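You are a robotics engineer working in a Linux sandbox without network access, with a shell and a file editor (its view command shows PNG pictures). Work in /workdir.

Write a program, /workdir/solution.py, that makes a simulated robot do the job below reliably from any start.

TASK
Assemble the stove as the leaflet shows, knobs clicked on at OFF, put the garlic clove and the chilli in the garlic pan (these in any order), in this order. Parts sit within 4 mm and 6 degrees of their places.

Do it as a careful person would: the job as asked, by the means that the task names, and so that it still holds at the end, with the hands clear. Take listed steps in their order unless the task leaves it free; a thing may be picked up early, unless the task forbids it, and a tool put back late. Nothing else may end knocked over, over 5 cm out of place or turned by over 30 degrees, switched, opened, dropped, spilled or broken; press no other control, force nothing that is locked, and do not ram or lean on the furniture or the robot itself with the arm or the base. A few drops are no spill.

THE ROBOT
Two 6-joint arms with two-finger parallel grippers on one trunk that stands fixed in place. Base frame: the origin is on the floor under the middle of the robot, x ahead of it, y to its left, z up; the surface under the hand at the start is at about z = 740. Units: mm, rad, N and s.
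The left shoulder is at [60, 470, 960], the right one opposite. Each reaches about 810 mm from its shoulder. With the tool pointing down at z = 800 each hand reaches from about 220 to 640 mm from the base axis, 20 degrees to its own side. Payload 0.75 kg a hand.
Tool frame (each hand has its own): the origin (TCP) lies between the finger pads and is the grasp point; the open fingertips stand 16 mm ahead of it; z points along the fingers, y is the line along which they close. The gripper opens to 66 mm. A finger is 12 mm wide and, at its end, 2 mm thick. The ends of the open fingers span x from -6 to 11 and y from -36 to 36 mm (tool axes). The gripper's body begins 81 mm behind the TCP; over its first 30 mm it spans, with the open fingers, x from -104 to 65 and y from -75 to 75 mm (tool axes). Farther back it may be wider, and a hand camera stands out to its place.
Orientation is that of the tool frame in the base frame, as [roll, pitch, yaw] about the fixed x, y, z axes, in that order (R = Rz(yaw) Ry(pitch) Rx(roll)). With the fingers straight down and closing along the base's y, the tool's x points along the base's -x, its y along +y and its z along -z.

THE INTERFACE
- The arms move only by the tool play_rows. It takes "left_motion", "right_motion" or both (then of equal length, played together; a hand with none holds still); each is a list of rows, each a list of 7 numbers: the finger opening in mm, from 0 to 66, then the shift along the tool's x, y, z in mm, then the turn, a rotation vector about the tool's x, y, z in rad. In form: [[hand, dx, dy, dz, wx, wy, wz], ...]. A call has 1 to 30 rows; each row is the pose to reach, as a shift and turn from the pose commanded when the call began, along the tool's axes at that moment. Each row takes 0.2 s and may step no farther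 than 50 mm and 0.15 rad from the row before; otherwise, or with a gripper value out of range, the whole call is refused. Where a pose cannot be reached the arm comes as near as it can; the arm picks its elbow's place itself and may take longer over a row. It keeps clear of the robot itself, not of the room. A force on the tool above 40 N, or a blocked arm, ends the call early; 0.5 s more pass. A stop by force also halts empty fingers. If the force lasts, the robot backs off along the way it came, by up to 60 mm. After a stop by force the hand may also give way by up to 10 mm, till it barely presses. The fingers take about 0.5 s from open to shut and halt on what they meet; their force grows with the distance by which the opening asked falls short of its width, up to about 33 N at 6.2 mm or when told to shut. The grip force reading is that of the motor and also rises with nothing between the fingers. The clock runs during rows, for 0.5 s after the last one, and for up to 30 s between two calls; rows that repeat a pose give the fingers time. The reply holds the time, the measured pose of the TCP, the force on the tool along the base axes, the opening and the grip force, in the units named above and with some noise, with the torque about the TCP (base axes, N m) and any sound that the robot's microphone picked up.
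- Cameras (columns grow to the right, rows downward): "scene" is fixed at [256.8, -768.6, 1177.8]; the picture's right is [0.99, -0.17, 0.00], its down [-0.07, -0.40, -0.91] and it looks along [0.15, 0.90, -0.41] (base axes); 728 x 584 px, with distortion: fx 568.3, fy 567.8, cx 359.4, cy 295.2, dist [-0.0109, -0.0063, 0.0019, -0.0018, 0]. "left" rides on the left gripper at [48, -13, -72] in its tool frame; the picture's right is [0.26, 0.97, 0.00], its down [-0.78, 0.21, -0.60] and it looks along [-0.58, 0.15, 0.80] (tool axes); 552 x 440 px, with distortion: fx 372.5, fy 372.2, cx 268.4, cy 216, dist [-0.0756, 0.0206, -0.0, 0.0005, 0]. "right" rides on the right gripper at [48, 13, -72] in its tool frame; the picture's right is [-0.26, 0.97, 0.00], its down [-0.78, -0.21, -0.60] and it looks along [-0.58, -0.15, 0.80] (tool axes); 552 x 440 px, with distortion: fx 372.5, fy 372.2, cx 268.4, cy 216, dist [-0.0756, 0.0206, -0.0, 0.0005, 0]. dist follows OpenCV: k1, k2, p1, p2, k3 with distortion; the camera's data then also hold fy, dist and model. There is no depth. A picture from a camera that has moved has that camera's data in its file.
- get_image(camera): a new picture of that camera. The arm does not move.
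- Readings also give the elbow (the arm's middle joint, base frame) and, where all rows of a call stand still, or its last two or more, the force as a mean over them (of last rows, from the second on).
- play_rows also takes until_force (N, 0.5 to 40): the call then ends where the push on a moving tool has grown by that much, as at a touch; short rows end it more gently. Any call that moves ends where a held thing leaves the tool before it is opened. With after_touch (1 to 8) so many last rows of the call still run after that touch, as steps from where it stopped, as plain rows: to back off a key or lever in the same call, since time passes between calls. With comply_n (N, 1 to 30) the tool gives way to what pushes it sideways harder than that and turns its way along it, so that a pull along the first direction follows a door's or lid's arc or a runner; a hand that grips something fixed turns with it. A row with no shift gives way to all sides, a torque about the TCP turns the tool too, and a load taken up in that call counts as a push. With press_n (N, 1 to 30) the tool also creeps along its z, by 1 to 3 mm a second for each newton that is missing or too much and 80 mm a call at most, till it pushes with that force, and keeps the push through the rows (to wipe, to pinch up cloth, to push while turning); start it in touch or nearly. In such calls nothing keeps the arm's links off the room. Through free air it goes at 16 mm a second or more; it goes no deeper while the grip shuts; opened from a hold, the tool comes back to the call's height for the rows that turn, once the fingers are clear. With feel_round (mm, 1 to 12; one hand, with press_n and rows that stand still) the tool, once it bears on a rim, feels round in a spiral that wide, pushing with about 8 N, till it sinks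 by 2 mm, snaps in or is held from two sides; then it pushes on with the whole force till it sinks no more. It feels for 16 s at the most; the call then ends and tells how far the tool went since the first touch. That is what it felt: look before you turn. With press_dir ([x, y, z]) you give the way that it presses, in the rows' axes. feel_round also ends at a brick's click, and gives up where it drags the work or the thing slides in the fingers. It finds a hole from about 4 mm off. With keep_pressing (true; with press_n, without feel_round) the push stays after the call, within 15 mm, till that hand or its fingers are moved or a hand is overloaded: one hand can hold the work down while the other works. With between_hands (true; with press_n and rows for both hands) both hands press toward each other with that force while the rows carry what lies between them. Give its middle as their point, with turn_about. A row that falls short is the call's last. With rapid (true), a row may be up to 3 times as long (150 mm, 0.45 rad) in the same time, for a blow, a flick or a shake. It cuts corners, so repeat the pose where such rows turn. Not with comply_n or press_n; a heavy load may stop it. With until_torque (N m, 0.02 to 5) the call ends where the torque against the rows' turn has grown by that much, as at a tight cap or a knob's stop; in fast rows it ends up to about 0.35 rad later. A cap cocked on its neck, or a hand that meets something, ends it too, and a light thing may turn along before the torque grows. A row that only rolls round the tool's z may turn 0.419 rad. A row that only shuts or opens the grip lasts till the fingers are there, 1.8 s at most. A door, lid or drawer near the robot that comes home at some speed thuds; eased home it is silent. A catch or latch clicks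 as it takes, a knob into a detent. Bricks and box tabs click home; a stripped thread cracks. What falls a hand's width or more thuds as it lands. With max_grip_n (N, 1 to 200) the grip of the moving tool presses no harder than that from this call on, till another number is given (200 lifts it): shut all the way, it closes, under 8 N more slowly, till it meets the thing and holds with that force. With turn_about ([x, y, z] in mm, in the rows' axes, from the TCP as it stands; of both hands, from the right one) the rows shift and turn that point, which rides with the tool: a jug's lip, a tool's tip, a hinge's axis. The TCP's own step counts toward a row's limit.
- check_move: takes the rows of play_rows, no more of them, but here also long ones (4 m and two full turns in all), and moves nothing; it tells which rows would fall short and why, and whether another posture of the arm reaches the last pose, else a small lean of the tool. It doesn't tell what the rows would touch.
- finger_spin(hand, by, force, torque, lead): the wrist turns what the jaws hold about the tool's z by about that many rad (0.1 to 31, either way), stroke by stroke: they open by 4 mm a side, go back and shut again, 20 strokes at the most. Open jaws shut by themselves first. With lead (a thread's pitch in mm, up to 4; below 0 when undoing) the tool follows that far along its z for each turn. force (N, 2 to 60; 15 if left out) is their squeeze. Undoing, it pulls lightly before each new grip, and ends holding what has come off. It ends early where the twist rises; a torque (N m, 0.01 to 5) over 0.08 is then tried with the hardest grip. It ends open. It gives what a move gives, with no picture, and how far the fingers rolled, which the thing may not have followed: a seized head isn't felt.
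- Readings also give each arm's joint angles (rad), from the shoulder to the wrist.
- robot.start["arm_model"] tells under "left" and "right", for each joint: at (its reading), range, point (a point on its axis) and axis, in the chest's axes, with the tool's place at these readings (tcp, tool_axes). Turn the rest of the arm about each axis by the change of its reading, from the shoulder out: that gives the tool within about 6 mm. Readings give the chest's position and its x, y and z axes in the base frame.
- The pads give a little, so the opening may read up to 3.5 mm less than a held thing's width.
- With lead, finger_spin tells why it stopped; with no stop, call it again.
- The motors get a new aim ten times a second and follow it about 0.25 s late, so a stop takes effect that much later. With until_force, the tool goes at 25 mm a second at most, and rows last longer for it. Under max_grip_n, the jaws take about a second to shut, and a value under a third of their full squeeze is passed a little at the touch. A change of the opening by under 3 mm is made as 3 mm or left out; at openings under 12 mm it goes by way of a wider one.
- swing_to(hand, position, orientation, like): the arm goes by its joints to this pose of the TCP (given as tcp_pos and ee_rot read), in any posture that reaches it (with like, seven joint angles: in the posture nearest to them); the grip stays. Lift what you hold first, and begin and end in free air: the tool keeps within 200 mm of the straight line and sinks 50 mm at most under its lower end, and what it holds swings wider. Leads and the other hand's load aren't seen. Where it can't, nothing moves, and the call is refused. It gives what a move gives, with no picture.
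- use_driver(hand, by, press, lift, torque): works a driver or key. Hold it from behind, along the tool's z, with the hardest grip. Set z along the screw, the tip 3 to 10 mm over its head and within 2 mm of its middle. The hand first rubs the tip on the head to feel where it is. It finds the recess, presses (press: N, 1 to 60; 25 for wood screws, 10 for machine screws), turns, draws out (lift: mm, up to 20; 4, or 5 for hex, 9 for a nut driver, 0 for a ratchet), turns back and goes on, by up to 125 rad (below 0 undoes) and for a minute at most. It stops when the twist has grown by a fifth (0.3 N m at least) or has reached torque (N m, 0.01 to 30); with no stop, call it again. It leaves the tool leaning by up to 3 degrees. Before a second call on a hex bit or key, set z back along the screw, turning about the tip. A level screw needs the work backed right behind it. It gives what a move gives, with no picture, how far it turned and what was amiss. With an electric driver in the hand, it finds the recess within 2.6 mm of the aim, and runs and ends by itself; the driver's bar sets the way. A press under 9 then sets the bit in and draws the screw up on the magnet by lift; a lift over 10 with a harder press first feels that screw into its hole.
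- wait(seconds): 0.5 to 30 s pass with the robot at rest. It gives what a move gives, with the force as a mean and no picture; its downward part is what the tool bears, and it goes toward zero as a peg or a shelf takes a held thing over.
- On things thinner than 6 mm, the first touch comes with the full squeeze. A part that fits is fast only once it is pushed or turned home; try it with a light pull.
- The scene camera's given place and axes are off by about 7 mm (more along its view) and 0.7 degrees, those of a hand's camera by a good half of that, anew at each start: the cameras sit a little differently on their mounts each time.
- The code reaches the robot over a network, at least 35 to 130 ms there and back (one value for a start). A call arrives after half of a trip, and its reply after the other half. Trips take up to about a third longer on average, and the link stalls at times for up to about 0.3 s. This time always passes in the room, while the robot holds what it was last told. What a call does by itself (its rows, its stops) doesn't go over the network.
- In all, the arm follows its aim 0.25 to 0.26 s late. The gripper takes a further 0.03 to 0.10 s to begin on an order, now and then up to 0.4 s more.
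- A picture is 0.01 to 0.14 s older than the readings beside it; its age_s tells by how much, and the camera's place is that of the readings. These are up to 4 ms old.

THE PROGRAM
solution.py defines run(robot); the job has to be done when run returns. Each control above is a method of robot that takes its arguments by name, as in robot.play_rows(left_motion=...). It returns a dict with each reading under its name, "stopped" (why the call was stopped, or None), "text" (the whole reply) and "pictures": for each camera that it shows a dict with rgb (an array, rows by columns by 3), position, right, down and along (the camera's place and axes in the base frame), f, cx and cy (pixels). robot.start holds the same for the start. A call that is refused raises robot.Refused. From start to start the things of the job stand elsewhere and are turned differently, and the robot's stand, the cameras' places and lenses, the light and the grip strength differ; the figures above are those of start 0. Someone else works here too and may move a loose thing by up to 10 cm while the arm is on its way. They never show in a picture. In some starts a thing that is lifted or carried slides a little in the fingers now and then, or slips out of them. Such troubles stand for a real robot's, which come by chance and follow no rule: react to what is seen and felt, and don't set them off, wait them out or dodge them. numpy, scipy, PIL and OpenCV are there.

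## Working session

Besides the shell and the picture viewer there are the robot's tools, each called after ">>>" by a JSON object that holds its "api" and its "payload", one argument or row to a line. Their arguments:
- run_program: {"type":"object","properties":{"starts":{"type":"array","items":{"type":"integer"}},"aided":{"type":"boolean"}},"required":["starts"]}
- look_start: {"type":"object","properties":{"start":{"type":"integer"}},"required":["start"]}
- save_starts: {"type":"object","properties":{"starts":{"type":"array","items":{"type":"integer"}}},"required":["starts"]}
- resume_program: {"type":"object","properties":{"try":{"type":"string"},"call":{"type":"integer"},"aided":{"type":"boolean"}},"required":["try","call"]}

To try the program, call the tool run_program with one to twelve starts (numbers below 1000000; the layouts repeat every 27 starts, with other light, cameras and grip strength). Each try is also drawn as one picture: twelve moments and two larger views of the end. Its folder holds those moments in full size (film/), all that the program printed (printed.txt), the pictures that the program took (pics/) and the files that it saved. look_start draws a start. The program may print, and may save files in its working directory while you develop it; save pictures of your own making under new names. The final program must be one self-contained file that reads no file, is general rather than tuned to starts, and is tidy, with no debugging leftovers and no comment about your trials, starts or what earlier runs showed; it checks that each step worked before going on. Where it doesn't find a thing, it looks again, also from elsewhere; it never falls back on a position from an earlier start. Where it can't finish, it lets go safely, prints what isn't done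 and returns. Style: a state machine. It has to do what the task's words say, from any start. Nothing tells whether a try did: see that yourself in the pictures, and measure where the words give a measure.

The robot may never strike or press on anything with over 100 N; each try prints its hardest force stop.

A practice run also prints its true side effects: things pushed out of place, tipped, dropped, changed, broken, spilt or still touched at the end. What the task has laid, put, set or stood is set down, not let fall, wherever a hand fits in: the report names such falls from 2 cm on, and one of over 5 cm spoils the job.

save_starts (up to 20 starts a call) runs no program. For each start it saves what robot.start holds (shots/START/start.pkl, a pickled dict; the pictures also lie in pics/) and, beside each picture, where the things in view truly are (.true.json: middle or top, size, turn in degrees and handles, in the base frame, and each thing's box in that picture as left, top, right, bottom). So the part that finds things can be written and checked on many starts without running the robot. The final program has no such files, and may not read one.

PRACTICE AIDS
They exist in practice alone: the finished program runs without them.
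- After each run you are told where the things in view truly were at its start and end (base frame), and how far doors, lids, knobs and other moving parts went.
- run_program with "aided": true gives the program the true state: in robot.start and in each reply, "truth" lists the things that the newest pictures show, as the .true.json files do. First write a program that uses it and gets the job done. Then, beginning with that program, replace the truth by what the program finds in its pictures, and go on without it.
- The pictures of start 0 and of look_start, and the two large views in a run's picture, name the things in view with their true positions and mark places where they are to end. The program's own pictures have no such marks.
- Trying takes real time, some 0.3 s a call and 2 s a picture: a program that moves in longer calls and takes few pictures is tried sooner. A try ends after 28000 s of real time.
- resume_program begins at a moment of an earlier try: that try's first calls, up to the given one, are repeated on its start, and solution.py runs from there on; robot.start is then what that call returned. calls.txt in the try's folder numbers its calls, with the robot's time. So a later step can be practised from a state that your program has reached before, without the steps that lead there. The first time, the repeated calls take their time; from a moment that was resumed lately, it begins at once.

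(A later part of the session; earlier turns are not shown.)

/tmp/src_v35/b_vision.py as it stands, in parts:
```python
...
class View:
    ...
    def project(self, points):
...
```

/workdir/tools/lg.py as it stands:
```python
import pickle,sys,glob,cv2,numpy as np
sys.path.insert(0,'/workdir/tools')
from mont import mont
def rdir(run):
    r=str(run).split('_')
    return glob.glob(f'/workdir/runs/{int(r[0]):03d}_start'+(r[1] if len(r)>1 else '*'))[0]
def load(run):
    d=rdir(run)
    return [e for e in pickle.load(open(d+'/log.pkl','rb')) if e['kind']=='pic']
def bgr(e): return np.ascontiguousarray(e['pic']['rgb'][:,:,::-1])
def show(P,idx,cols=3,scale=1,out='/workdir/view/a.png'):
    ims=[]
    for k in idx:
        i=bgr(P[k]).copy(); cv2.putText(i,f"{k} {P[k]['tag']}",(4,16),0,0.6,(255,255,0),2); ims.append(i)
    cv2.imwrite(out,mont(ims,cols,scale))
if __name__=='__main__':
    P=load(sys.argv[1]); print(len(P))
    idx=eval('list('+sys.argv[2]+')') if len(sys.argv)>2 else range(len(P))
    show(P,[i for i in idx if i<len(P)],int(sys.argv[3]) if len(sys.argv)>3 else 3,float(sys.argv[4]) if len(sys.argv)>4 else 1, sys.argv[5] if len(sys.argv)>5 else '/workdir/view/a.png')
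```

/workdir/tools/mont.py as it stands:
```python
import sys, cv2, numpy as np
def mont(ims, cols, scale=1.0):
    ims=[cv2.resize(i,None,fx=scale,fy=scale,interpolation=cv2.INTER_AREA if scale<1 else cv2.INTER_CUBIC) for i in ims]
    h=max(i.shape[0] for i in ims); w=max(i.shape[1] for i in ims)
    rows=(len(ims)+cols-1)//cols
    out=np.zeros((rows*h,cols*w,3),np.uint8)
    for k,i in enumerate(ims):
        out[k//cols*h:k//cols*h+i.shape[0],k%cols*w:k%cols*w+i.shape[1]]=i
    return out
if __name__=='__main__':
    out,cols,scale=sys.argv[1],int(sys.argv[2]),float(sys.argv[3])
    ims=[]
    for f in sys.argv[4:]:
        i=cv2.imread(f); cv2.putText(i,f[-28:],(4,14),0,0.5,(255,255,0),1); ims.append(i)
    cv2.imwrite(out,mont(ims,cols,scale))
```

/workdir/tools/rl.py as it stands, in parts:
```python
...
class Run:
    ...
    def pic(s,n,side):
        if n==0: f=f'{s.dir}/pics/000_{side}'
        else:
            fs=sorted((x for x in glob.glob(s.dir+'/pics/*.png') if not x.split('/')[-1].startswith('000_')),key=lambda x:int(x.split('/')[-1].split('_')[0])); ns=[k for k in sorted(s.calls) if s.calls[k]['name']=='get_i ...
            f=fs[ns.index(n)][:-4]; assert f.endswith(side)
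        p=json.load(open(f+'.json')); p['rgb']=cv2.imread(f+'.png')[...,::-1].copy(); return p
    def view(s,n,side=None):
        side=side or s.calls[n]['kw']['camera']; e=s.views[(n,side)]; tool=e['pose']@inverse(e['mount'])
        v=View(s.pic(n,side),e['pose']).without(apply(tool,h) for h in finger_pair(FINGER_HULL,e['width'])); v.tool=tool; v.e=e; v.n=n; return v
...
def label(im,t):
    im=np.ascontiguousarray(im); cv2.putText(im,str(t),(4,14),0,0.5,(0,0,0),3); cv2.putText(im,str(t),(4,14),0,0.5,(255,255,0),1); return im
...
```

```bash
cd /workdir; cat src/b_vision.py
```

```text
# ---------------------------------------------------------------- edge models and their fit to pictures

ANY, LIGHT, DARK, WARM, COLD = 0, 1, -1, 2, -2
FAINT, GLARE = 0.02, 233
WARMTH = np.array([1, -0.35, -0.65], np.float32)


class Edges:
    """Points on a thing's edges, in its own frame.

    Each has a direction, a kind (the side to its left as seen from above is LIGHT, DARK, WARM, COLD or
    ANY) and the normal of a face that has to be turned to the camera for it to show. A point with a girth lies on the
    axis of a round rod and shows that far to its left.
    """

    def __init__(self, points, directions, kinds, faces=(0, 0, 1), girths=0.0):
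        self.points = np.asarray(points, float)
        self.directions, self.faces = (np.broadcast_to(np.asarray(each, float), self.points.shape)
                                       for each in (directions, faces))
        self.kinds, self.girths = (np.broadcast_to(each, len(self.points)) for each in (kinds, girths))

    def __add__(self, other):
        return joined([self, other])

    def __getitem__(self, chosen):
        return Edges(*(array[chosen] for array in self.arrays()))

    def arrays(self):
        return self.points, self.directions, self.kinds, self.faces, self.girths

    def at(self, pose):
        axes = pose[:3, :3].T
        return Edges(apply(pose, self.points), self.directions @ axes, self.kinds, self.faces @ axes, self.girths)

    def seen_from(self, eye):
        left = unit(np.cross(self.directions, self.points - eye))
        return Edges(self.points + self.girths[:, None] * left, self.directions, self.kinds, self.faces)


class Figure(Edges):
    """The outline of a body of convex pieces, each given by its corners, from whichever side it is seen.

    The body is of this kind; details are further edges on its faces.
    """

    COUNT = 72

    def __init__(self, pieces, kind, *details):
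        self.pieces, self.kind, self.details = pieces, kind, details
        super().__init__(*self.seen_from(np.array([0, 0, 300.0])).arrays())

    def seen_from(self, eye):
        axes = np.linalg.svd([eye])[2]
        across = np.array([axes[1], np.cross(unit(eye), axes[1])]).T

        def flat(points):
            return (points @ across / (1 - points @ eye / (eye @ eye))[:, None]).astype(np.float32)

        hulls = [piece[cv2.convexHull(flat(piece), returnPoints=False)[:, 0]] for piece in self.pieces]
        lines = []
        for hull in hulls:
            ends = np.r_[hull, hull[:1]]
            lengths = np.r_[0, np.linalg.norm(np.diff(flat(ends), axis=0), axis=1).cumsum()]
            places = np.arange(0, lengths[-1], 1.5)
            points = np.stack([np.interp(places, lengths, axis) for axis in ends.T], 1)
            ways = unit(np.diff(ends, axis=0))[np.searchsorted(lengths, places, "right") - 1]
            others = [flat(other) for other in hulls if other is not hull]
            outside = [all(cv2.pointPolygonTest(other, point, True) < 0.3 for other in others)
                       for point in flat(points).tolist()]
            lines.append(Edges(points, ways, self.kind, eye)[np.array(outside)])
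        outline = joined(lines)
        return joined([outline[np.linspace(0, len(outline.points) - 1, self.COUNT).astype(int)], *self.details])


def joined(pieces):
    return Edges(*map(np.concatenate, zip(*(piece.arrays() for piece in pieces))))


def path(corners, z=None, kind=ANY, step=4.0, face=(0, 0, 1), closed=False):
    corners = np.array(corners, float)
    if z is not None:
        corners = np.c_[corners, np.full(len(corners), z)]
    if closed:
        corners = np.r_[corners, corners[:1]]
    pieces = []
    for start, end in zip(corners, corners[1:]):
        count = max(1, round(np.linalg.norm(end - start) / step))
        parts = (np.arange(count)[:, None] + 0.5) / count
        pieces.append(Edges(start + (end - start) * parts, unit(end - start), kind, face))
    return joined(pieces)


def rod(start, end, radius, kind=ANY, step=4.0):
    """Both outlines of a round rod that is of this kind."""
    axis = path([start, end], step=step)
    return joined(Edges(axis.points, axis.directions, -side * kind, girths=side * radius) for side in (1, -1))


def rounded(corners, z, kind, step=2.5):
    """The outline of a body with a rounded edge; corners are (x, y, rounding), counter-clockwise."""
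    line = path(corners, step=step, closed=True)
    along = unit(line.directions * [1, 1, 0])
    roundings = line.points[:, 2]
    core = line.points * [1, 1, 0] + [0, 0, z] + np.cross([0, 0, 1], along) * roundings[:, None]
    return Edges(core, along, kind, girths=-roundings)


def ring(radius, z, kind=ANY, outward=0.0, up=1.0, count=48):
    """A level circle, inside to the left; outward and up give the face that it belongs to."""
    angles = np.arange(count) * 2 * np.pi / count
    radial = np.c_[np.cos(angles), np.sin(angles), np.zeros(count)]
    return Edges(radial * radius + [0, 0, z], np.cross([0, 0, 1], radial), kind, radial * outward + [0, 0, up])


def rounded_ring(radius, z, rounding, kind, count):
    core = ring(radius - rounding, z, count=count)
    return Edges(core.points, core.directions, kind, girths=-rounding)


class Match:
    """A fitted pose with its information matrix; for each view and edge point, whether the point faces the
    camera, whether it is in view, and the strength of the edge that lies where it should."""

    def __init__(self, pose, information, facing, visible, strengths):
        self.pose, self.information = pose, information
        self.facing, self.visible, self.strengths = facing, visible, strengths
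        self.seen, self.found = self.shares(slice(None), FAINT)

    def shares(self, points, contrast):
        """The share of these points that is in view, and the share of that which shows with this contrast."""
        visible = self.visible[:, points].sum()
        found = np.minimum(self.strengths[:, points] / contrast, 1).sum()
        return visible / max(self.facing[:, points].sum(), 1), found / max(visible, 1)


class View:
    """One picture and the pose of the camera that took it."""

    def __init__(self, picture, pose):
        self.pose = pose
        self.light = cv2.GaussianBlur(picture["rgb"].astype(np.float32) ** 2, (0, 0), 0.8)
        self.rgb = np.sqrt(self.light)
        self.tones = np.log(self.rgb + 25)
        self.lens = np.array([[picture["f"], 0, picture["cx"]], [0, picture["fy"], picture["cy"]], [0, 0, 1]])
        self.distortion = np.array(picture["dist"], float)
        self.clear = np.zeros(self.rgb.shape[:2], np.float32)
        self.clear[2:-2, 2:-2] = 1

    def project(self, points):
        local = apply(inverse(self.pose), points)
        depth = np.maximum(local[..., 2], 1.0)
        x, y = local[..., 0] / depth, local[..., 1] / depth
        k1, k2, p1, p2 = self.distortion[:4]
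        square = np.minimum(x * x + y * y, 1.6)
        gain = 1 + k1 * square + k2 * square * square
        bent = np.stack([x * gain + 2 * p1 * x * y + p2 * (square + 2 * x * x),
                         y * gain + p1 * (square + 2 * y * y) + 2 * p2 * x * y], -1)
        pixels = np.clip(bent * np.diag(self.lens)[:2] + self.lens[:2, 2], -9999, 9999)
        return np.where(local[..., 2:] > 1, pixels, -9999)

    @staticmethod
    def sample(image, pixels):
        grid = pixels.astype(np.float32).reshape(len(pixels), -1, 2)
        values = cv2.remap(image, grid, None, cv2.INTER_LINEAR, borderMode=cv2.BORDER_REPLICATE)
        return values.reshape(pixels.shape[:-1] + image.shape[2:])

    def shows(self, points):
        return self.sample(self.clear, self.project(points)) > 0.99

    def off_hue(self, pixels, hue):
        """Which pixels show ratios of red to green and to blue beyond these bounds; glare may pale a colour."""
        colours = self.sample(self.rgb, pixels) + 8
        ratios, glare = colours[..., :1] / colours[..., 1:], colours[..., 1:2] > GLARE
        return ((ratios < hue[0]) & ~glare | (ratios > hue[1])).any(-1) & (self.sample(self.clear, pixels) > 0.99)

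    def without(self, hulls, margin=4):
        """This view with the parts left out that lie behind these sets of points."""
        view = copy.copy(self)
        view.clear = self.clear.copy()
        for points in hulls:
            points = points[apply(inverse(self.pose), points)[:, 2] > 5]
            if len(points) >= 3:
                outline = cv2.convexHull(self.project(points).round().astype(np.int32))
                cv2.fillConvexPoly(view.clear, outline, 0)
                cv2.polylines(view.clear, [outline], True, 0, 2 * margin)
        return view

    def facing(self, edges):
        return (unit(self.pose[:3, 3] - edges.points) * unit(edges.faces)).sum(1) > 0.1

    def trace(self, edges, reach):
        """Seeks each edge point across its direction: pixels, normals, which are in view, strengths."""
        pixels = self.project(edges.points)
        along = unit(self.project(edges.points + 0.5 * edges.directions) - pixels)
        normals = np.c_[along[:, 1], -along[:, 0]]
        steps = np.arange(-reach - 1, reach + 1.1, 0.5)
        line = pixels[:, None] + normals[:, None] * steps[:, None]
        profile = sum(self.sample(self.light, line + aside * along[:, None]) for aside in (-1.2, 0, 1.2)) / 3
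        level = cv2.dilate(profile, np.ones((1, 13)))[:, 1:-1]
        slope = (profile[:, 2:] - profile[:, :-2]) / (2 * level + 50 * np.sqrt(level) + 100)
        warmth = np.log(np.sqrt(profile) + 25) @ WARMTH
        kinds = edges.kinds[:, None]
        signed = np.sign(kinds) * np.where(np.abs(kinds) == WARM, warmth[:, 2:] - warmth[:, :-2], slope.mean(2))
        strength = np.where(kinds == ANY, np.sqrt((slope ** 2).mean(2)), signed)
        steps, clear = steps[1:-1], self.sample(self.clear, line[:, 1:-1]) > 0.99
        peaks = np.zeros(strength.shape, bool)
        peaks[:, 1:-1] = (strength[:, 1:-1] >= strength[:, 2:]) & (strength[:, 1:-1] > strength[:, :-2])
        merit = np.where(peaks & clear & (strength > FAINT),
                         np.sqrt(np.abs(strength)) * np.exp(-0.5 * (steps / reach) ** 2), 0)
        rows, best = np.arange(len(pixels)), np.clip(merit.argmax(1), 1, len(steps) - 2)
        before, top, after = (strength[rows, best + k] for k in (-1, 0, 1))
        bend = np.minimum(before - 2 * top + after, -1e-9)
        offsets = steps[best] + np.clip(0.25 * (before - after) / bend, -0.5, 0.5)
        seen = self.facing(edges) & clear[:, len(steps) // 2]
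        return pixels + normals * offsets[:, None], normals, seen, top * seen * (merit[rows, best] > 0)

    def locate(self, edges, spread, reaches):
        """Refines the camera's own pose by edges that are known to stand still."""
        match = fit([self], edges.at(inverse(self.pose)), self.pose, spread, reaches)
        match.pose = self.pose @ inverse(match.pose) @ self.pose
        return match

    def plan(self, centre, z, radius, cell):
        """Pixels of a level square as seen from above; rows run along x and columns along y."""
        steps = np.arange(-round(radius / cell), round(radius / cell) + 1) * cell
        return self.project(np.stack(np.broadcast_arrays(centre[0] + steps[:, None], centre[1] + steps, z), -1))

    def edge_fields(self, centre, z, radius, cell):
        """For such a square: where it is in view, its edges by doubled angle, its steps of light and of warmth."""
        pixels = self.plan(centre, z, radius, cell)
        clear = cv2.erode((self.sample(self.clear, pixels) > 0.99).astype(np.float32), np.ones((3, 3)))
        tones = cv2.GaussianBlur(self.sample(self.tones, pixels), (0, 0), 0.7)
        dx, dy = np.gradient(tones, axis=(0, 1))
        gain = clear / ((dx * dx + dy * dy).mean(2) + 0.03 ** 2)
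        fields = [(dx * dx - dy * dy).mean(2) * gain, (2 * dx * dy).mean(2) * gain]
        fields += [slope.mean(2) * np.sqrt(gain) for slope in (dx, dy)]
        dx, dy = dx @ WARMTH, dy @ WARMTH
        fields += [slope * clear / np.sqrt(dx * dx + dy * dy + 0.03 ** 2) for slope in (dx, dy)]
        return [clear] + [cv2.GaussianBlur(field, (0, 0), 0.7) for field in fields]

    def search(self, edges, centre, radius, stances, cell, count=6, share=0.7, hue=None):
        """The likeliest poses, within radius of centre, of a thing that lies in one of the stances at that height."""
        patterns = []
        for stance in stances:
            pattern = edges.seen_from(apply(inverse(stance), self.pose[:3, 3] - centre)).at(stance)
            patterns.append(pattern[(unit(pattern.faces)[:, 2] > 0.3) & (np.abs(pattern.directions[:, 2]) < 0.7)])
        points = joined(patterns).points
        if not len(points):
            return []
        border = int(np.linalg.norm(points[:, :2], axis=1).max() / cell) + 2
        half = max(1, round(radius / cell))
        size = 2 * half + 1
        fields = {level: self.edge_fields(centre, centre[2] + 2 * level, (half + border) * cell, cell)
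                  for level in set(np.round(points[:, 2] / 2))}
        scores = np.zeros((len(stances), size, size), np.float32)
        for score, pattern in zip(scores, patterns):
            seen = np.zeros_like(score)
            corners = np.round(pattern.points[:, :2] / cell).astype(int) + border
            for (row, column), (ny, nx, _), kind, level in zip(corners, unit(pattern.directions * [1, -1, 0]).tolist(),
                                                                pattern.kinds, np.round(pattern.points[:, 2] / 2)):
                clear, cosine, sine, light_x, light_y, warm_x, warm_y = (
                    field[row:row + size, column:column + size] for field in fields[level])
                if kind == ANY:
                    score += (nx * nx - ny * ny) * cosine + 2 * nx * ny * sine
                else:
                    along_x, along_y = (warm_x, warm_y) if abs(kind) == WARM else (light_x, light_y)
                    score += float(np.sign(kind)) * (nx * along_x + ny * along_y)
                seen += clear
            score /= np.maximum(seen, share * len(corners) + 1e-3)
        if hue:
            wrong = self.off_hue(self.plan(centre, centre[2] + points[:, 2].mean(), half * cell, cell), hue)
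            scores *= cv2.blur(wrong.astype(np.float32), (5, 5)) < 0.7
        poses, apart, crowd = [], max(2, border // 4), np.zeros((size, size))
        for _ in range(count):
            k, row, column = np.unravel_index(scores.argmax(), scores.shape)
            if scores[k, row, column] < 0.15:
                break
            poses.append(moved(stances[k], np.add(centre, [(row - half) * cell, (column - half) * cell, 0])))
            alike = np.linalg.norm((np.array(stances) - stances[k])[:, :3, :3], axis=(1, 2)) < 0.7
            rows, columns = (slice(max(0, middle - apart), middle + apart + 1) for middle in (row, column))
            crowd[rows, columns] += 1
            scores[alike, rows, columns] = scores[:, crowd > 4] = 0
        return poses


def fit(views, edges, pose, spread, reaches, start=(0,) * 6):
    """Refines a thing's pose; spread is how far it may be off, as three shifts and three turns of its own.

    A seventh unknown is by how many pixels light and warm patches look wider than they are.
    """
    prior = np.diag(1 / np.square(np.r_[spread, reaches[-1] / 2]))
    change, sides = np.r_[start, 0.0], np.sign(edges.kinds)
    for reach in reaches:
        now = pose @ from_vector(change[:6])
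        shown = [edges.seen_from(apply(inverse(now), view.pose[:3, 3])) for view in views]
        traces = [view.trace(each.at(now), reach) for view, each in zip(views, shown)]
        pixels, normals, seen, strengths = map(np.array, zip(*traces))

        def misses(vector):
            there = pose @ from_vector(vector[:6])
            places = np.array([view.project(apply(there, each.points)) for view, each in zip(views, shown)])
            return (((places - pixels) * normals).sum(2) + vector[6] * sides).ravel()

        miss = misses(change)
        slopes = np.stack([(misses(change + 1e-4 * axis) - miss) / 1e-4 for axis in np.eye(7)], 1)
        for scale in (reach, reach / 2, reach / 3, reach / 3):
            weights = (strengths.ravel() > 0) / (1 + (miss / scale) ** 2) ** 2 / (0.4 + reach / 4) ** 2
            information = slopes.T @ (slopes * weights[:, None])
            change = change - np.linalg.solve(information + prior, slopes.T @ (weights * miss) + prior @ change)
            miss = misses(change)
    pose = pose @ from_vector(change[:6])
    facing = np.array([view.facing(each.at(pose)) for view, each in zip(views, shown)])
    information = information[:6, :6] - np.outer(information[6, :6], information[6, :6]) / (information + prior)[6, 6]
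    return Match(pose, information, facing | seen, seen, strengths * (np.abs(miss) < 0.6 * reach).reshape(seen.shape))
```

```bash
cd /workdir/tools; export OMP_NUM_THREADS=1; cat core.py | head -30; cat > t100.py <<'E'
from rl import *
r=Run('35_159')
ims=[]
for n in (568,580,596,606,612,614,617):
    try:
        v=r.view(n)
    except Exception as e:
        print(n,e); continue
    p=v.project(np.array([[-129,-171,818.]]))[0]
    im=r.pic(n,'left')['rgb']
    x,y=int(p[0]),int(p[1]); print(n,p)
    big=cv2.copyMakeBorder(im,100,100,100,100,0)
    x=np.clip(x,0,551);y=np.clip(y,0,439)
    c=big[y+100-70:y+100+70,x+100-70:x+100+70]
    ims.append(label(cv2.resize(c,None,fx=2.5,fy=2.5,interpolation=cv2.INTER_CUBIC),n))
while len(ims)%4: ims.append(ims[0]*0)
out=np.vstack([np.hstack(ims[i:i+4]) for i in range(0,len(ims),4)])
cv2.imwrite('../view/t100.png',out[...,::-1])
E
python t100.py
```

```text
import glob,pickle,sys
for _f in sorted(glob.glob('/workdir/src/[a-y]_*.py')): exec(compile(open(_f).read(),_f,'exec'))
np.set_printoptions(precision=2, suppress=True, linewidth=200)
sys.path.insert(0,'/workdir/tools')
from mont import mont
def given(pic):
    T=shift(*pic['position']); T[:3,:3]=Rotation.from_matrix(np.array([pic['right'],pic['down'],pic['along']]).T).as_matrix(); return T
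def camT(c):
    T=shift(*c.p); T[:3,:3]=c.R; return T
def overlay(v,edges,T,size=None,pad=10,reach=2,flip=True):
    E=edges.at(T).seen_from(v.pose[:3,3]); px,n,seen,found=v.trace(E,reach); uv=v.project(E.points); good=(found>0)&(np.linalg.norm(px-uv,axis=1)<1.2)
    im=v.rgb[...,::-1].astype(np.uint8).copy(); im[v.clear<0.5]=im[v.clear<0.5]//2+np.uint8([50,0,0]); lo=np.zeros(2); k=1
    if size and seen.any():
        lo=uv[seen].min(0)-pad; k=size/(uv[seen].max(0)+pad-lo).max()
        im=cv2.warpAffine(im,np.array([[k,0,-lo[0]*k],[0,k,-lo[1]*k]]),(size,size),flags=cv2.INTER_CUBIC)
    for p,g in zip((uv[seen]-lo)*k,good[seen]): cv2.circle(im,tuple(p.round().astype(int).tolist()),1,(0,255,0) if g else (255,0,255),-1)
    return np.ascontiguousarray(im[::-1,::-1]) if flip else im
568 [222.03 114.72]
580 [290.51 113.65]
596 [233.37 141.68]
606 [270.71 107.22]
612 [269.35 139.68]
614 [269.59 142.58]
617 [268.9  139.84]
```

View /workdir/view/t100.png

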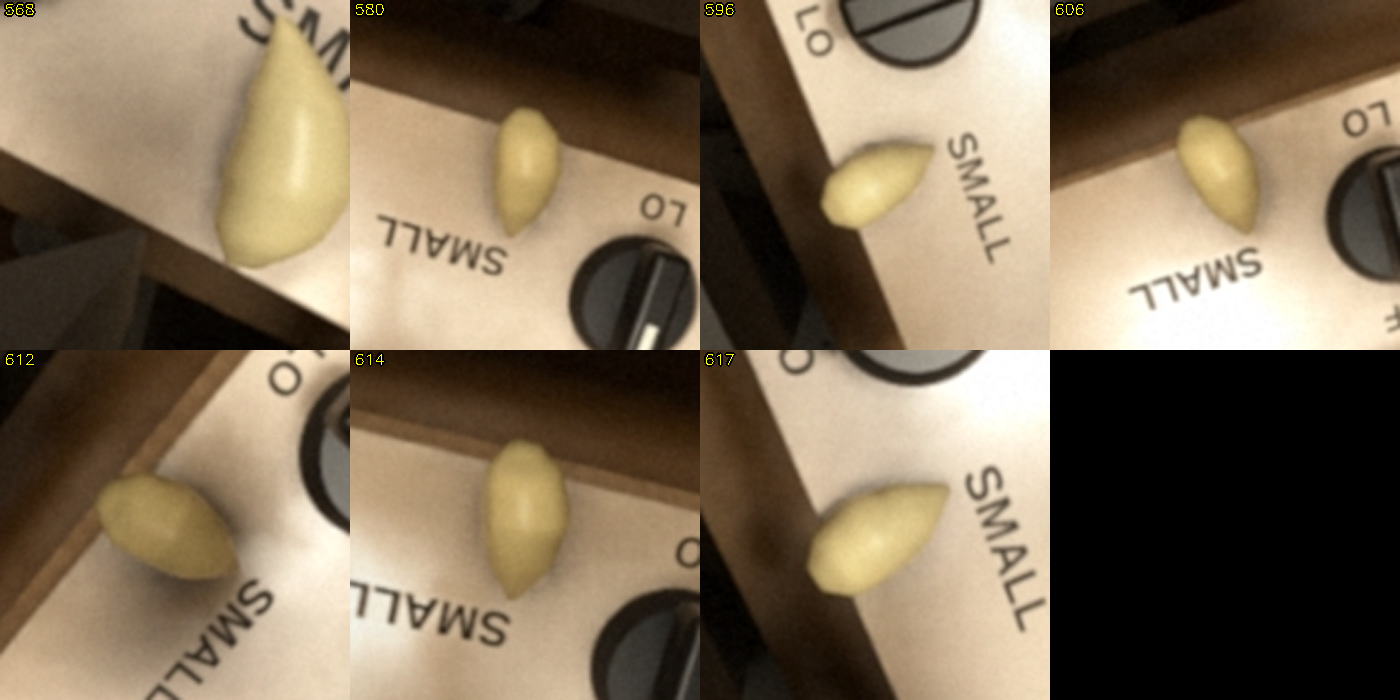

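```bash
cd /workdir; ls runs/035_start172 | head -20; grep -n "chilli" runs/035_start172/out.txt | head -5; awk '/PLAN chilli/{f=1} f' runs/035_start172/out.txt | cut -c1-200 | head -70; grep -n "garlic" runs/035_start172/out.txt | cut -c1-200
```

```text
calls.txt
film
film.png
log.pkl
out.txt
pics
printed.txt
solution.py
3:SURVEY [] large burner head 1.00 (-120.9 -306.4 744.3|-0.1 -0.1 -0); small burner cap 0.96 (-120.1 -386.7 744.6|-0.1 -0.0 -0); garlic clove 0.64 (-147.6 -194.0 744.3|-0.0 -0.0 -90); drip bowl 0.96 (4.9 -349.6 743.7|-0.2 -0.1 -0); stove knob 1.00 (-118.5 -526.7 744.3|-0.0 0.0 -39); stove knob 0.98 (-119.4 -461.5 745.0|-0.1 -0.1 26); garlic clove 1.00 (52.7 -469.1 744.1|-0.1 0.0 -21); drip bowl 0.98 (176.9 -348.9 743.7|-0.2 0.1 0); large burner cap 0.98 (-17.5 -469.0 744.0|-0.1 -0.0 -0); chilli 1.00 (138.0 -469.3 744.1|-0.0 -0.0 6); small burner head 0.91 (218.2 -469.2 743.9|-0.2 0.0 0); stirring spoon 0.99 (128.9 -533.9 752.8|-0.3 -0.1 1); pan support 0.86 (-68.1 379.0 742.7|0.1 0.1 90); pan support 0.80 (140.0 378.1 742.5|-0.1 0.0 90); garlic pan 0.87 (256.7 -17.6 739.5|0.0 0.1 -88)
356:#803 PLAN -> State.REVIEW chilli in the pan
359:#805 t=1558 PLAN chilli in the pan try 1 right cost 1.0 tilt 0 from (138.0 -469.3 744.1|-0.0 -0.0 6) to (52.8 -470.2 744.4|0.0 0.0 15) 
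367:#829 PLAN -> State.SEEK chilli in the pan
370:#838 PLAN -> State.SEEK chilli in the pan
#805 t=1558 PLAN chilli in the pan try 1 right cost 1.0 tilt 0 from (138.0 -469.3 744.1|-0.0 -0.0 6) to (52.8 -470.2 744.4|0.0 0.0 15) 
   #808 track d[0. 0. 0.] 0.94 (137.5 -469.5 744.1|-0.0 -0.0 5) was (0.5 0.3 0.1|-0.0 -0.0 0) T(141 -467 752|0 6)
   #815 grasp CARRY w 19.0 5.3 (1.4 0.0 -0.1|-0.2 -0.0 -0)
   #818 load d[0. 0. 0.] 0.81  slid (1.1 1.3 -0.9|-0.6 -0.1 -0) at (56.0 -467.9 768.1|-0.4 -0.3 15) T(59 -465 777|0 15) w 18.2
     #820 bring 7: (-0.1 0.6 7.3|0.2 0.2 0) [0.1, -1.0, -2.9]
     #825 bring 4: (1.4 0.9 5.9|-0.2 -0.0 0) [-0.6, -0.4, -0.7]
     #826 bring 4: (-1.4 -1.0 2.0|0.0 0.2 -0) [3.6, 3.0, -1.9]
     #827 bring 1: (-0.8 -0.8 1.3|0.0 0.2 -0) [-4.2, -4.0, 2.3]
#829 PLAN -> State.SEEK chilli in the pan
  #832 EXAMINE g0 1.00 mid(53 -470 753) lean 0 -> g0 0.98 mid(52 -470 759) lean 0 T(56 -468 752|0 16)
#830 SEEK PLAN (52.5 -470.0 750.4|-0.0 0.0 16)
#838 PLAN -> State.SEEK chilli in the pan
  #841 EXAMINE g0 1.00 mid(53 -470 753) lean 0 -> g0 0.98 mid(52 -470 760) lean 0 T(56 -468 752|0 16)
#839 SEEK PLAN (52.4 -470.0 750.8|-0.0 0.0 15)
#847 PLAN -> State.SEEK chilli in the pan
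  #850 EXAMINE g0 1.00 mid(53 -470 753) lean 0 -> g0 0.98 mid(52 -470 760) lean 0 T(56 -468 752|0 16)
#848 SEEK PLAN (52.2 -469.9 750.6|0.0 0.0 16)
#856 PLAN -> State.SEEK chilli in the pan
  #859 EXAMINE g0 1.00 mid(52 -471 753) lean 0 -> g0 0.98 mid(52 -470 760) lean 0 T(56 -468 752|0 16)
#857 SEEK PLAN (52.5 -469.9 750.9|-0.0 0.0 16)
#865 PLAN -> State.SEEK chilli in the pan
  #868 EXAMINE g0 1.00 mid(52 -470 753) lean 0 -> g0 0.98 mid(52 -470 760) lean 0 T(56 -468 752|0 16)
#866 SEEK PLAN (52.2 -469.9 750.8|-0.0 -0.0 15)
#874 PLAN -> State.SEEK chilli in the pan
  #878 EXAMINE g0 1.00 mid(52 -470 753) lean 0 -> g0 0.98 mid(52 -470 760) lean 0 T(56 -468 752|0 16)
#875 SEEK PLAN (52.2 -469.9 751.3|-0.0 -0.0 16)
#884 PLAN -> State.SEEK chilli in the pan
  #887 EXAMINE g0 1.00 mid(52 -470 753) lean 0 -> g0 0.98 mid(52 -470 760) lean 0 T(56 -468 752|0 16)
#885 SEEK PLAN (52.3 -469.9 751.4|-0.0 0.0 16)
#893 PLAN -> State.SEEK chilli in the pan
  #896 EXAMINE g0 1.00 mid(52 -470 753) lean 0 -> g0 0.98 mid(52 -470 760) lean 0 T(56 -468 752|0 16)
#894 SEEK PLAN (52.3 -469.8 750.5|0.0 0.0 16)
#902 PLAN -> State.SEEK chilli in the pan
  #905 EXAMINE g0 1.00 mid(53 -470 753) lean 0 -> g0 0.98 mid(52 -470 761) lean 0 T(56 -468 752|0 16)
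#903 SEEK PLAN (52.3 -470.0 751.6|0.0 0.0 16)
#911 PLAN -> State.SEEK chilli in the pan
  #914 EXAMINE g0 1.00 mid(52 -470 753) lean 0 -> g0 0.98 mid(52 -470 760) lean 0 T(56 -468 752|0 16)
#912 SEEK PLAN (52.3 -469.9 750.6|-0.0 -0.0 15)
#920 PLAN -> State.SEEK chilli in the pan
  #924 EXAMINE g0 1.00 mid(53 -470 753) lean 0 -> g0 0.98 mid(52 -470 761) lean 0 T(56 -468 752|0 16)
#921 SEEK PLAN (52.3 -469.8 751.5|-0.0 0.0 16)
#930 PLAN -> State.FINISH chilli in the pan
JUDGE BAD chilli [  21. -338. -104.] yaw 0 tilt 0 worst 3.6 stove [0. 0.] t=2056
cpu 685
3:SURVEY [] large burner head 1.00 (-120.9 -306.4 744.3|-0.1 -0.1 -0); small burner cap 0.96 (-120.1 -386.7 744.6|-0.1 -0.0 -0); garlic clove 0.64 (-147.6 -194.0 744.3|-0.0 -0.0 -90); drip bowl 0.96 (
304:#689 PLAN -> State.REVIEW garlic clove in the pan
306:#689 t=1352 PLAN garlic clove in the pan try 1 right cost 0.7 tilt 0 from (52.7 -469.1 744.1|-0.1 0.0 -21) to (-16.9 -468.3 744.9|0.0 0.0 -15) 
314:#712 t=1385 PLAN garlic clove in the pan try 2 right cost 0.9 tilt 0 from (-16.4 -467.4 744.9|0.0 0.0 -15) to (52.8 -470.2 744.4|0.0 0.0 -30) 
322:#732 t=1419 PLAN garlic clove in the pan try 3 right cost 1.1 tilt 0 from (51.7 -470.8 744.4|0.0 0.0 -30) to (-16.6 -467.5 745.2|0.0 0.0 -15) 
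330:#748 t=1446 PLAN garlic clove in the pan try 4 right cost 1.3 tilt 0 from (-16.6 -467.9 745.2|0.0 0.0 -15) to (52.1 -468.8 744.4|0.0 0.0 -30) 
338:#763 t=1472 PLAN garlic clove in the pan try 5 right cost 1.4 tilt 17 from (52.9 -469.1 744.4|0.0 0.0 -30) to (-16.6 -467.5 745.2|0.0 0.0 -15) 
346:#782 t=1506 PLAN garlic clove in the pan try 6 left cost 3.9 tilt 40 from (-15.3 -466.3 745.2|0.0 0.0 -15) to (35.0 -110.0 847.0|0.0 0.0 0) TWIST -0.5
```

```bash
cd /workdir; cat src/h_plan.py
```

```text
# ---------------------------------------------------------------- the leaflet's steps, and who carries what

class Place:
    """Where a part is set down. It engages from the height entry on; it is let go at the height gap, or in touch.

    The overlap is how far a finger then lies under it.
    """

    def __init__(self, pose, entry=0.0, gap=None, overlap=0.0, clicks=False, tolerance=2.8, angle=0.075):
        self.pose, self.entry, self.gap, self.overlap, self.clicks = pose, entry, gap, overlap, clicks
        self.tolerance, self.angle, self.exact = tolerance, angle, tolerance < 10

    def equals(self, kind):
        """All poses of such a part that count as this one."""
        period = kind.period or ROUND[1]
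        return [self.pose @ turn(z=yaw) for yaw in np.arange(0, 2 * np.pi - 0.01, period)]

    def seated(self, pose):
        """The pose of a thing that has come to rest here from about this one."""
        return upright(*pose[:2, 3], self.pose[2, 3], heading(pose))

    def misfit(self, thing):
        """How far the thing's foot, or the middle of its length, is off, as a share of what is allowed."""
        twist = wrap(heading(thing.pose) - heading(self.pose), thing.kind.period) if thing.kind.period else 0.0
        offsets = apply(thing.pose - self.pose, [(0, 0, 0), (thing.kind.focus[0], 0, 0)])
        return max(np.hypot(*offsets.T[:2]).max() / self.tolerance, np.hypot(twist, lean(thing.pose)) / self.angle,
                   abs(offsets[0, 2]) / (3.2 if self.exact else self.tolerance))


class Step:
    """One part to be brought to one of its places, if need be by way of a depot that both arms reach."""

    def __init__(self, name, kind, places, depots=()):
        self.name, self.kind, self.places, self.depots = name, kind, places, depots
        self.thing, self.tries, self.nudges, self.picks = None, 0, 0, []
        self.done = self.confirmed = self.clicked = self.reviewed = False

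    def covers(self, other):
        here, there = self.places[0].pose[:3, 3], other.places[0].pose[:3, 3]
        return np.hypot(*(here - there)[:2]) < 5 and self.kind.radius > other.kind.radius

    def misfit(self, thing):
        return min(place.misfit(thing) for place in self.places)


def loose(x, y, z, yaws=(0.0,), gap=None):
    return [Place(upright(x, y, z, yaw), gap=gap, tolerance=14.0, angle=np.inf) for yaw in yaws]


def leaflet():
    """The steps in their order."""
    def burner(side, z, yaw=0.0):
        return upright(BURNER_X, side * SIDE_Y, z, yaw)

    sides = {LARGE: "large", SMALL: "small"}
    panel = loose(*PANEL)
    steps = [Step(f"drip bowl in the {name} well", BOWL, [Place(burner(side, BOWL_Z), 26, 13.5, 12, tolerance=3.3)],
                  loose(-32, -197, FRAME_Z)) for side, name in sides.items()]
    steps += [Step(f"{kind.name} on its jet", kind, [Place(burner(side, HEAD_Z), TOP_Z - HEAD_Z, tolerance=6.0)], panel)
              for side, kind in ((LARGE, LARGE_HEAD), (SMALL, SMALL_HEAD))]
    steps += [Step(f"{kind.name} on its head", kind, [Place(burner(side, CAP_Z), 7, tolerance=4.0, angle=0.09)], panel)
              for side, kind in ((LARGE, LARGE_CAP), (SMALL, SMALL_CAP))]
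    steps += [Step(f"pan support over the {name} burner", SUPPORT, [Place(burner(side, TOP_Z), 6, tolerance=3.3)])
              for side, name in sides.items()]
    steps += [Step(f"knob on the {name} burner's spindle", KNOB,
                   [Place(upright(SPINDLE_X, side * SIDE_Y, TOP_Z + 1), 10, clicks=True, tolerance=4.0)],
                   loose(-102, -200, TOP_Z, ROUND)) for side, name in sides.items()]
    steps.append(Step("spoon in its rest", SPOON, [Place(upright(0, 0, TOP_Z + 1), 7)],
                      loose(-30, -178, GRATE_Z, [1.3])))
    steps.append(Step("pan on the small burner", PAN, [Place(burner(SMALL, GRATE_Z, np.radians(-125)), 30, 0.5)],
                      loose(BURNER_X, -SIDE_Y, GRATE_Z, ROUND)))
    steps += [Step(f"{kind.name} in the pan", kind,
                   [Place(burner(SMALL, GRATE_Z + 3, yaw) @ shift(0, aside), gap=4.0, tolerance=22.0, angle=np.inf)
                    for yaw in ROUND for aside in (-20, 20)], loose(-120, -185, TOP_Z, ROUND, gap=1.0))
              for kind in (GARLIC, CHILLI)]
    return steps


BACK, PUSH_GAPE = 45.0, 34.0
AWKWARD = 2.2
TWISTS = (0.0, 0.45, -0.45, 0.9, -0.9, 1.25, -1.25)


class Move:
    """An arm, its grasp in the thing's frame, and the place and pose that it brings the thing to.

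    Fingers that come at the thing askew turn it by the twist as they close.
    """

    def __init__(self, cost, arm, grasp, place, goal, twist=0.0):
        self.cost, self.arm, self.grasp, self.place, self.goal = cost, arm, grasp, place, goal
        self.twist, self.pick = twist, turn(z=twist) @ grasp
        self.pivot = apply(grasp, (0, 0, 5))
        self.across = unit(self.pivot * [-1, -1, 0])

    def droop(self, held):
        """By how much a thing that is held so has sunk on the side away from the pinch."""
        return np.arcsin((self.grasp @ held)[:3, 2] @ self.across)

    def drooping(self, held, droop):
        """The held pose after the thing has rocked on the pads to this droop."""
        return held @ rocked(self.pivot, self.across, droop - self.droop(held))


def effort(arm, scene, thing, pose, tool, twist=0.0):
    """How awkward this tool pose is, with the thing at that pose; infinite if the arm can't take it."""
    tools = [tool, tool @ shift(z=-BACK)]
    postures = np.array([arm.joints_for(each) for each in (tool, tools[-1], moved(tool, (0, 0, 60)))])
    if not all(within_limits(joints) for joints in postures) or np.ptp(postures[:, 5]) > 2:
        return np.inf
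    there = Thing(thing.kind, pose)
    body = min(scene.room(tools, HAND_BODY, thing), there.distance(apply(tool, HAND_BODY)).min())
    way_in = [tool @ shift(z=-back) for back in (0, 7, 14, 25, BACK)]
    graze = -scene.room(way_in, fingers(thing.kind.opening(twist)), thing, True)
    if body < 7 or graze > 5:
        return np.inf
    margin = np.minimum(postures - JOINT_LOW, JOINT_HIGH - postures).min()
    return (lean(tool @ DOWN) + 0.06 / (margin + 0.06) + 0.08 * np.abs(postures[0, [3, 5]]).sum() + 8 / body
            + (graze > 0) * (2 + graze))


def drawback(arm, kind, grasp):
    """What speaks against a grasp wherever it is used: a long lever, much droop or a poor view of the thing."""
    if kind.hang:
        return 3 * max(0, 0.5 - slope_of(grasp)) + 0.04 * max(0, 84 - (grasp @ arm.calibration.mount)[2, 3])
    return 0.01 * np.linalg.norm(grasp[:2, 3]) * (kind is SPOON)


def repetition(arm, tool, tried):
    """What speaks against a tool pose that is like those (arm, pose) pairs that have been tried before."""
    return 0.4 * sum(other is arm and np.abs(tool - pose)[:3, :3].max() < 0.25 for other, pose in tried)


def best_move(arm, scene, thing, start, places, tried=(), twist=0.0):
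    """The least awkward way for this arm to bring the thing from start to one of the places, or None."""
    start = start @ turn(z=twist)
    picks = sorted((effort(arm, scene, thing, start, start @ grasp, twist) + drawback(arm, thing.kind, grasp)
                    + repetition(arm, start @ grasp, tried), k) for k, grasp in enumerate(thing.kind.grasps))
    goals = [(place, goal) for place in places for goal in place.equals(thing.kind)
             if scene.room([goal], thing.kind.corners + [0, 0, 4], thing) > 0 or len(places) == 1]
    best = None
    for rank, (cost, k) in enumerate(picks):
        if cost == np.inf or best and (cost > best.cost - 0.2 or rank * len(goals) > 250):
            break
        grasp = thing.kind.grasps[k]
        posture, slant = arm.joints_for(start @ grasp), max(0, lean(grasp @ DOWN) - 0.2) * (not thing.kind.hang)
        for place, goal in goals:
            last = moved(goal, (0, 0, place.gap or 0))
            total = (cost + effort(arm, scene, thing, last, last @ grasp)
                     + 0.12 * np.abs(arm.joints_for(goal @ grasp) - posture)[3:].sum() + 3 * slant * place.exact)
            if total < (best.cost if best else np.inf):
                best = Move(total, arm, grasp, place, goal, twist)
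    return best


def righting(arm, scene, thing, spots, tried):
    """The move by which this arm best turns a toppled thing toward upright and sets it on a spot, or None."""
    kind, options, best = thing.kind, [], None
    for tilt in np.arange(-np.pi, np.pi, 0.1):
        picks = []
        for way in ROUND:
            tool = thing.pose @ upright(0, 0, kind.waist, way) @ pinch((0, 0, 0), 8, tilt)
            short = max(0, thing.bottom() + 0.5 - apply(tool, fingers(kind.gape))[:, 2].min()) / max(-tool[2, 2], 1e-3)
            if short < 8 and tool[2, 2] < -0.55:
                tool = tool @ shift(z=-short)
                picks.append((effort(arm, scene, thing, thing.pose, tool) + repetition(arm, tool, tried)
                              + 2 * slope_of(tool) + 0.05 * short, inverse(thing.pose) @ tool))
        if not picks:
            continue
        cost, grasp = min(picks, key=lambda pick: pick[0])
        for slant in np.arange(-1.4, 1.45, 0.1):
            pose = turn(y=slant) @ DOWN @ inverse(grasp)
            pose[:3, 3] -= np.r_[apply(pose, (0, 0, kind.waist))[:2], apply(pose, kind.corners)[:, 2].min()]
            options.append((cost + 2.5 * lean(pose) + 3 * (lean(pose) > kind.tipping), abs(slant), grasp, pose))
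    for cost, slant, grasp, pose in sorted(options, key=lambda option: option[0] + option[1]):
        if cost + slant + 0.3 >= (best.cost if best else np.inf):
            break
        for spot, yaw in itertools.product(spots, ROUND[::2]):
            goal = upright(*spot, yaw) @ pose
            may_roll_off = spot[2] == TOP_Z and lean(pose) > kind.tipping
            total = cost + effort(arm, scene, thing, goal, goal @ grasp) + may_roll_off
            if total < (best.cost if best else np.inf):
                best = Move(total, arm, grasp, Place(goal, tolerance=np.inf), goal)
    return best


def pan_push(arm, scene, pan, goal):
    """The first and last tool pose and the direction of a push toward the goal, on rim or handle; or None."""
    twist = wrap(heading(pan.pose) - heading(goal))
    offset = apply(inverse(goal), pan.pose[:3, 3])[:2]
    bearing = np.arctan2(offset[1], offset[0])
    touches = [(apply(turn(z=way), PAN.rim), way) for way in bearing + np.array([0, -0.4, 0.4]) if abs(wrap(way)) > 0.3]
    if abs(twist) * PAN.focus[0] > np.hypot(*offset):
        touches = [(HANDLE_SIDE * [1, np.sign(twist), 1], np.sign(twist) * np.pi / 2)] if abs(twist) < 0.4 else []
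    for spot, way in touches:
        outward, pushes = turn(z=way)[:3, 0], []
        for grasp in pinches(spot - outward * PUSH_GAPE / 2, spot[2] - 4, (way - np.pi / 2, way + np.pi / 2), TILTS):
            start = moved(goal @ grasp, apply(pan.pose, spot + 4 * outward) - apply(goal, spot))
            pushes.append((effort(arm, scene, pan, pan.pose, start), start, goal @ grasp))
        cost, start, end = min(pushes, key=lambda push: push[0])
        if cost < np.inf:
            return start, end, -goal[:3, :3] @ outward
    return None


def bowl_press(arm, scene, bowl, goal):
    """The same for a press with shut fingers on that side of a drip bowl's rim which rides up on the well's edge."""
    half = (bowl.pose - goal)[:3, 3] * [0.5, 0.5, 0]
    bearing, back = np.arctan2(half[1], half[0]), half + (7 + 2.8 * np.linalg.norm(half)) * UP
    spot = apply(upright(*goal[:3, 3], bearing), BOWL.rim) + half
    cost, end = min(((effort(arm, scene, bowl, bowl.pose, moved(tool, back)), tool)
                     for tool in pinches(spot, spot[2], bearing + ROUND[::4], TILTS)), key=lambda press: press[0])
    return (moved(end, back), end, -UP) if cost < np.inf else None


def cheapest(moves):
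    return min(filter(None, moves), key=lambda move: move.cost, default=None)


def plan(arms, scene, step, thing):
    """The next move for the step, or None: straight to its place, to a depot from which the left arm goes on, or,
    for a light thing that is hemmed in, to a clearing."""
    def move_to(places):
        return cheapest(best_move(arm, scene, thing, thing.pose, places, step.picks, twist) for arm in arms)

    spots = scene.clearings(thing)
    if thing.kind.waist:
        return cheapest(righting(arm, scene, thing, spots, step.picks) for arm in arms)
    for twist in TWISTS if thing.kind.light else TWISTS[:1]:
        best = move_to(step.places)
        for depot in [depot for depot in step.depots if not best or best.cost > AWKWARD and depot.misfit(thing) > 1]:
            move = move_to([depot])
            onward = move and best_move(arms[0], scene, thing, depot.pose, step.places)
            if onward:
                move.cost = max(move.cost, onward.cost) + 0.8
                best = cheapest([best, move])
        if not best and thing.kind.light:
            best = move_to([place for spot in spots for place in loose(*spot, ROUND, 1.0) if place.misfit(thing) > 1])
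        if best:
            return best
    return None
```

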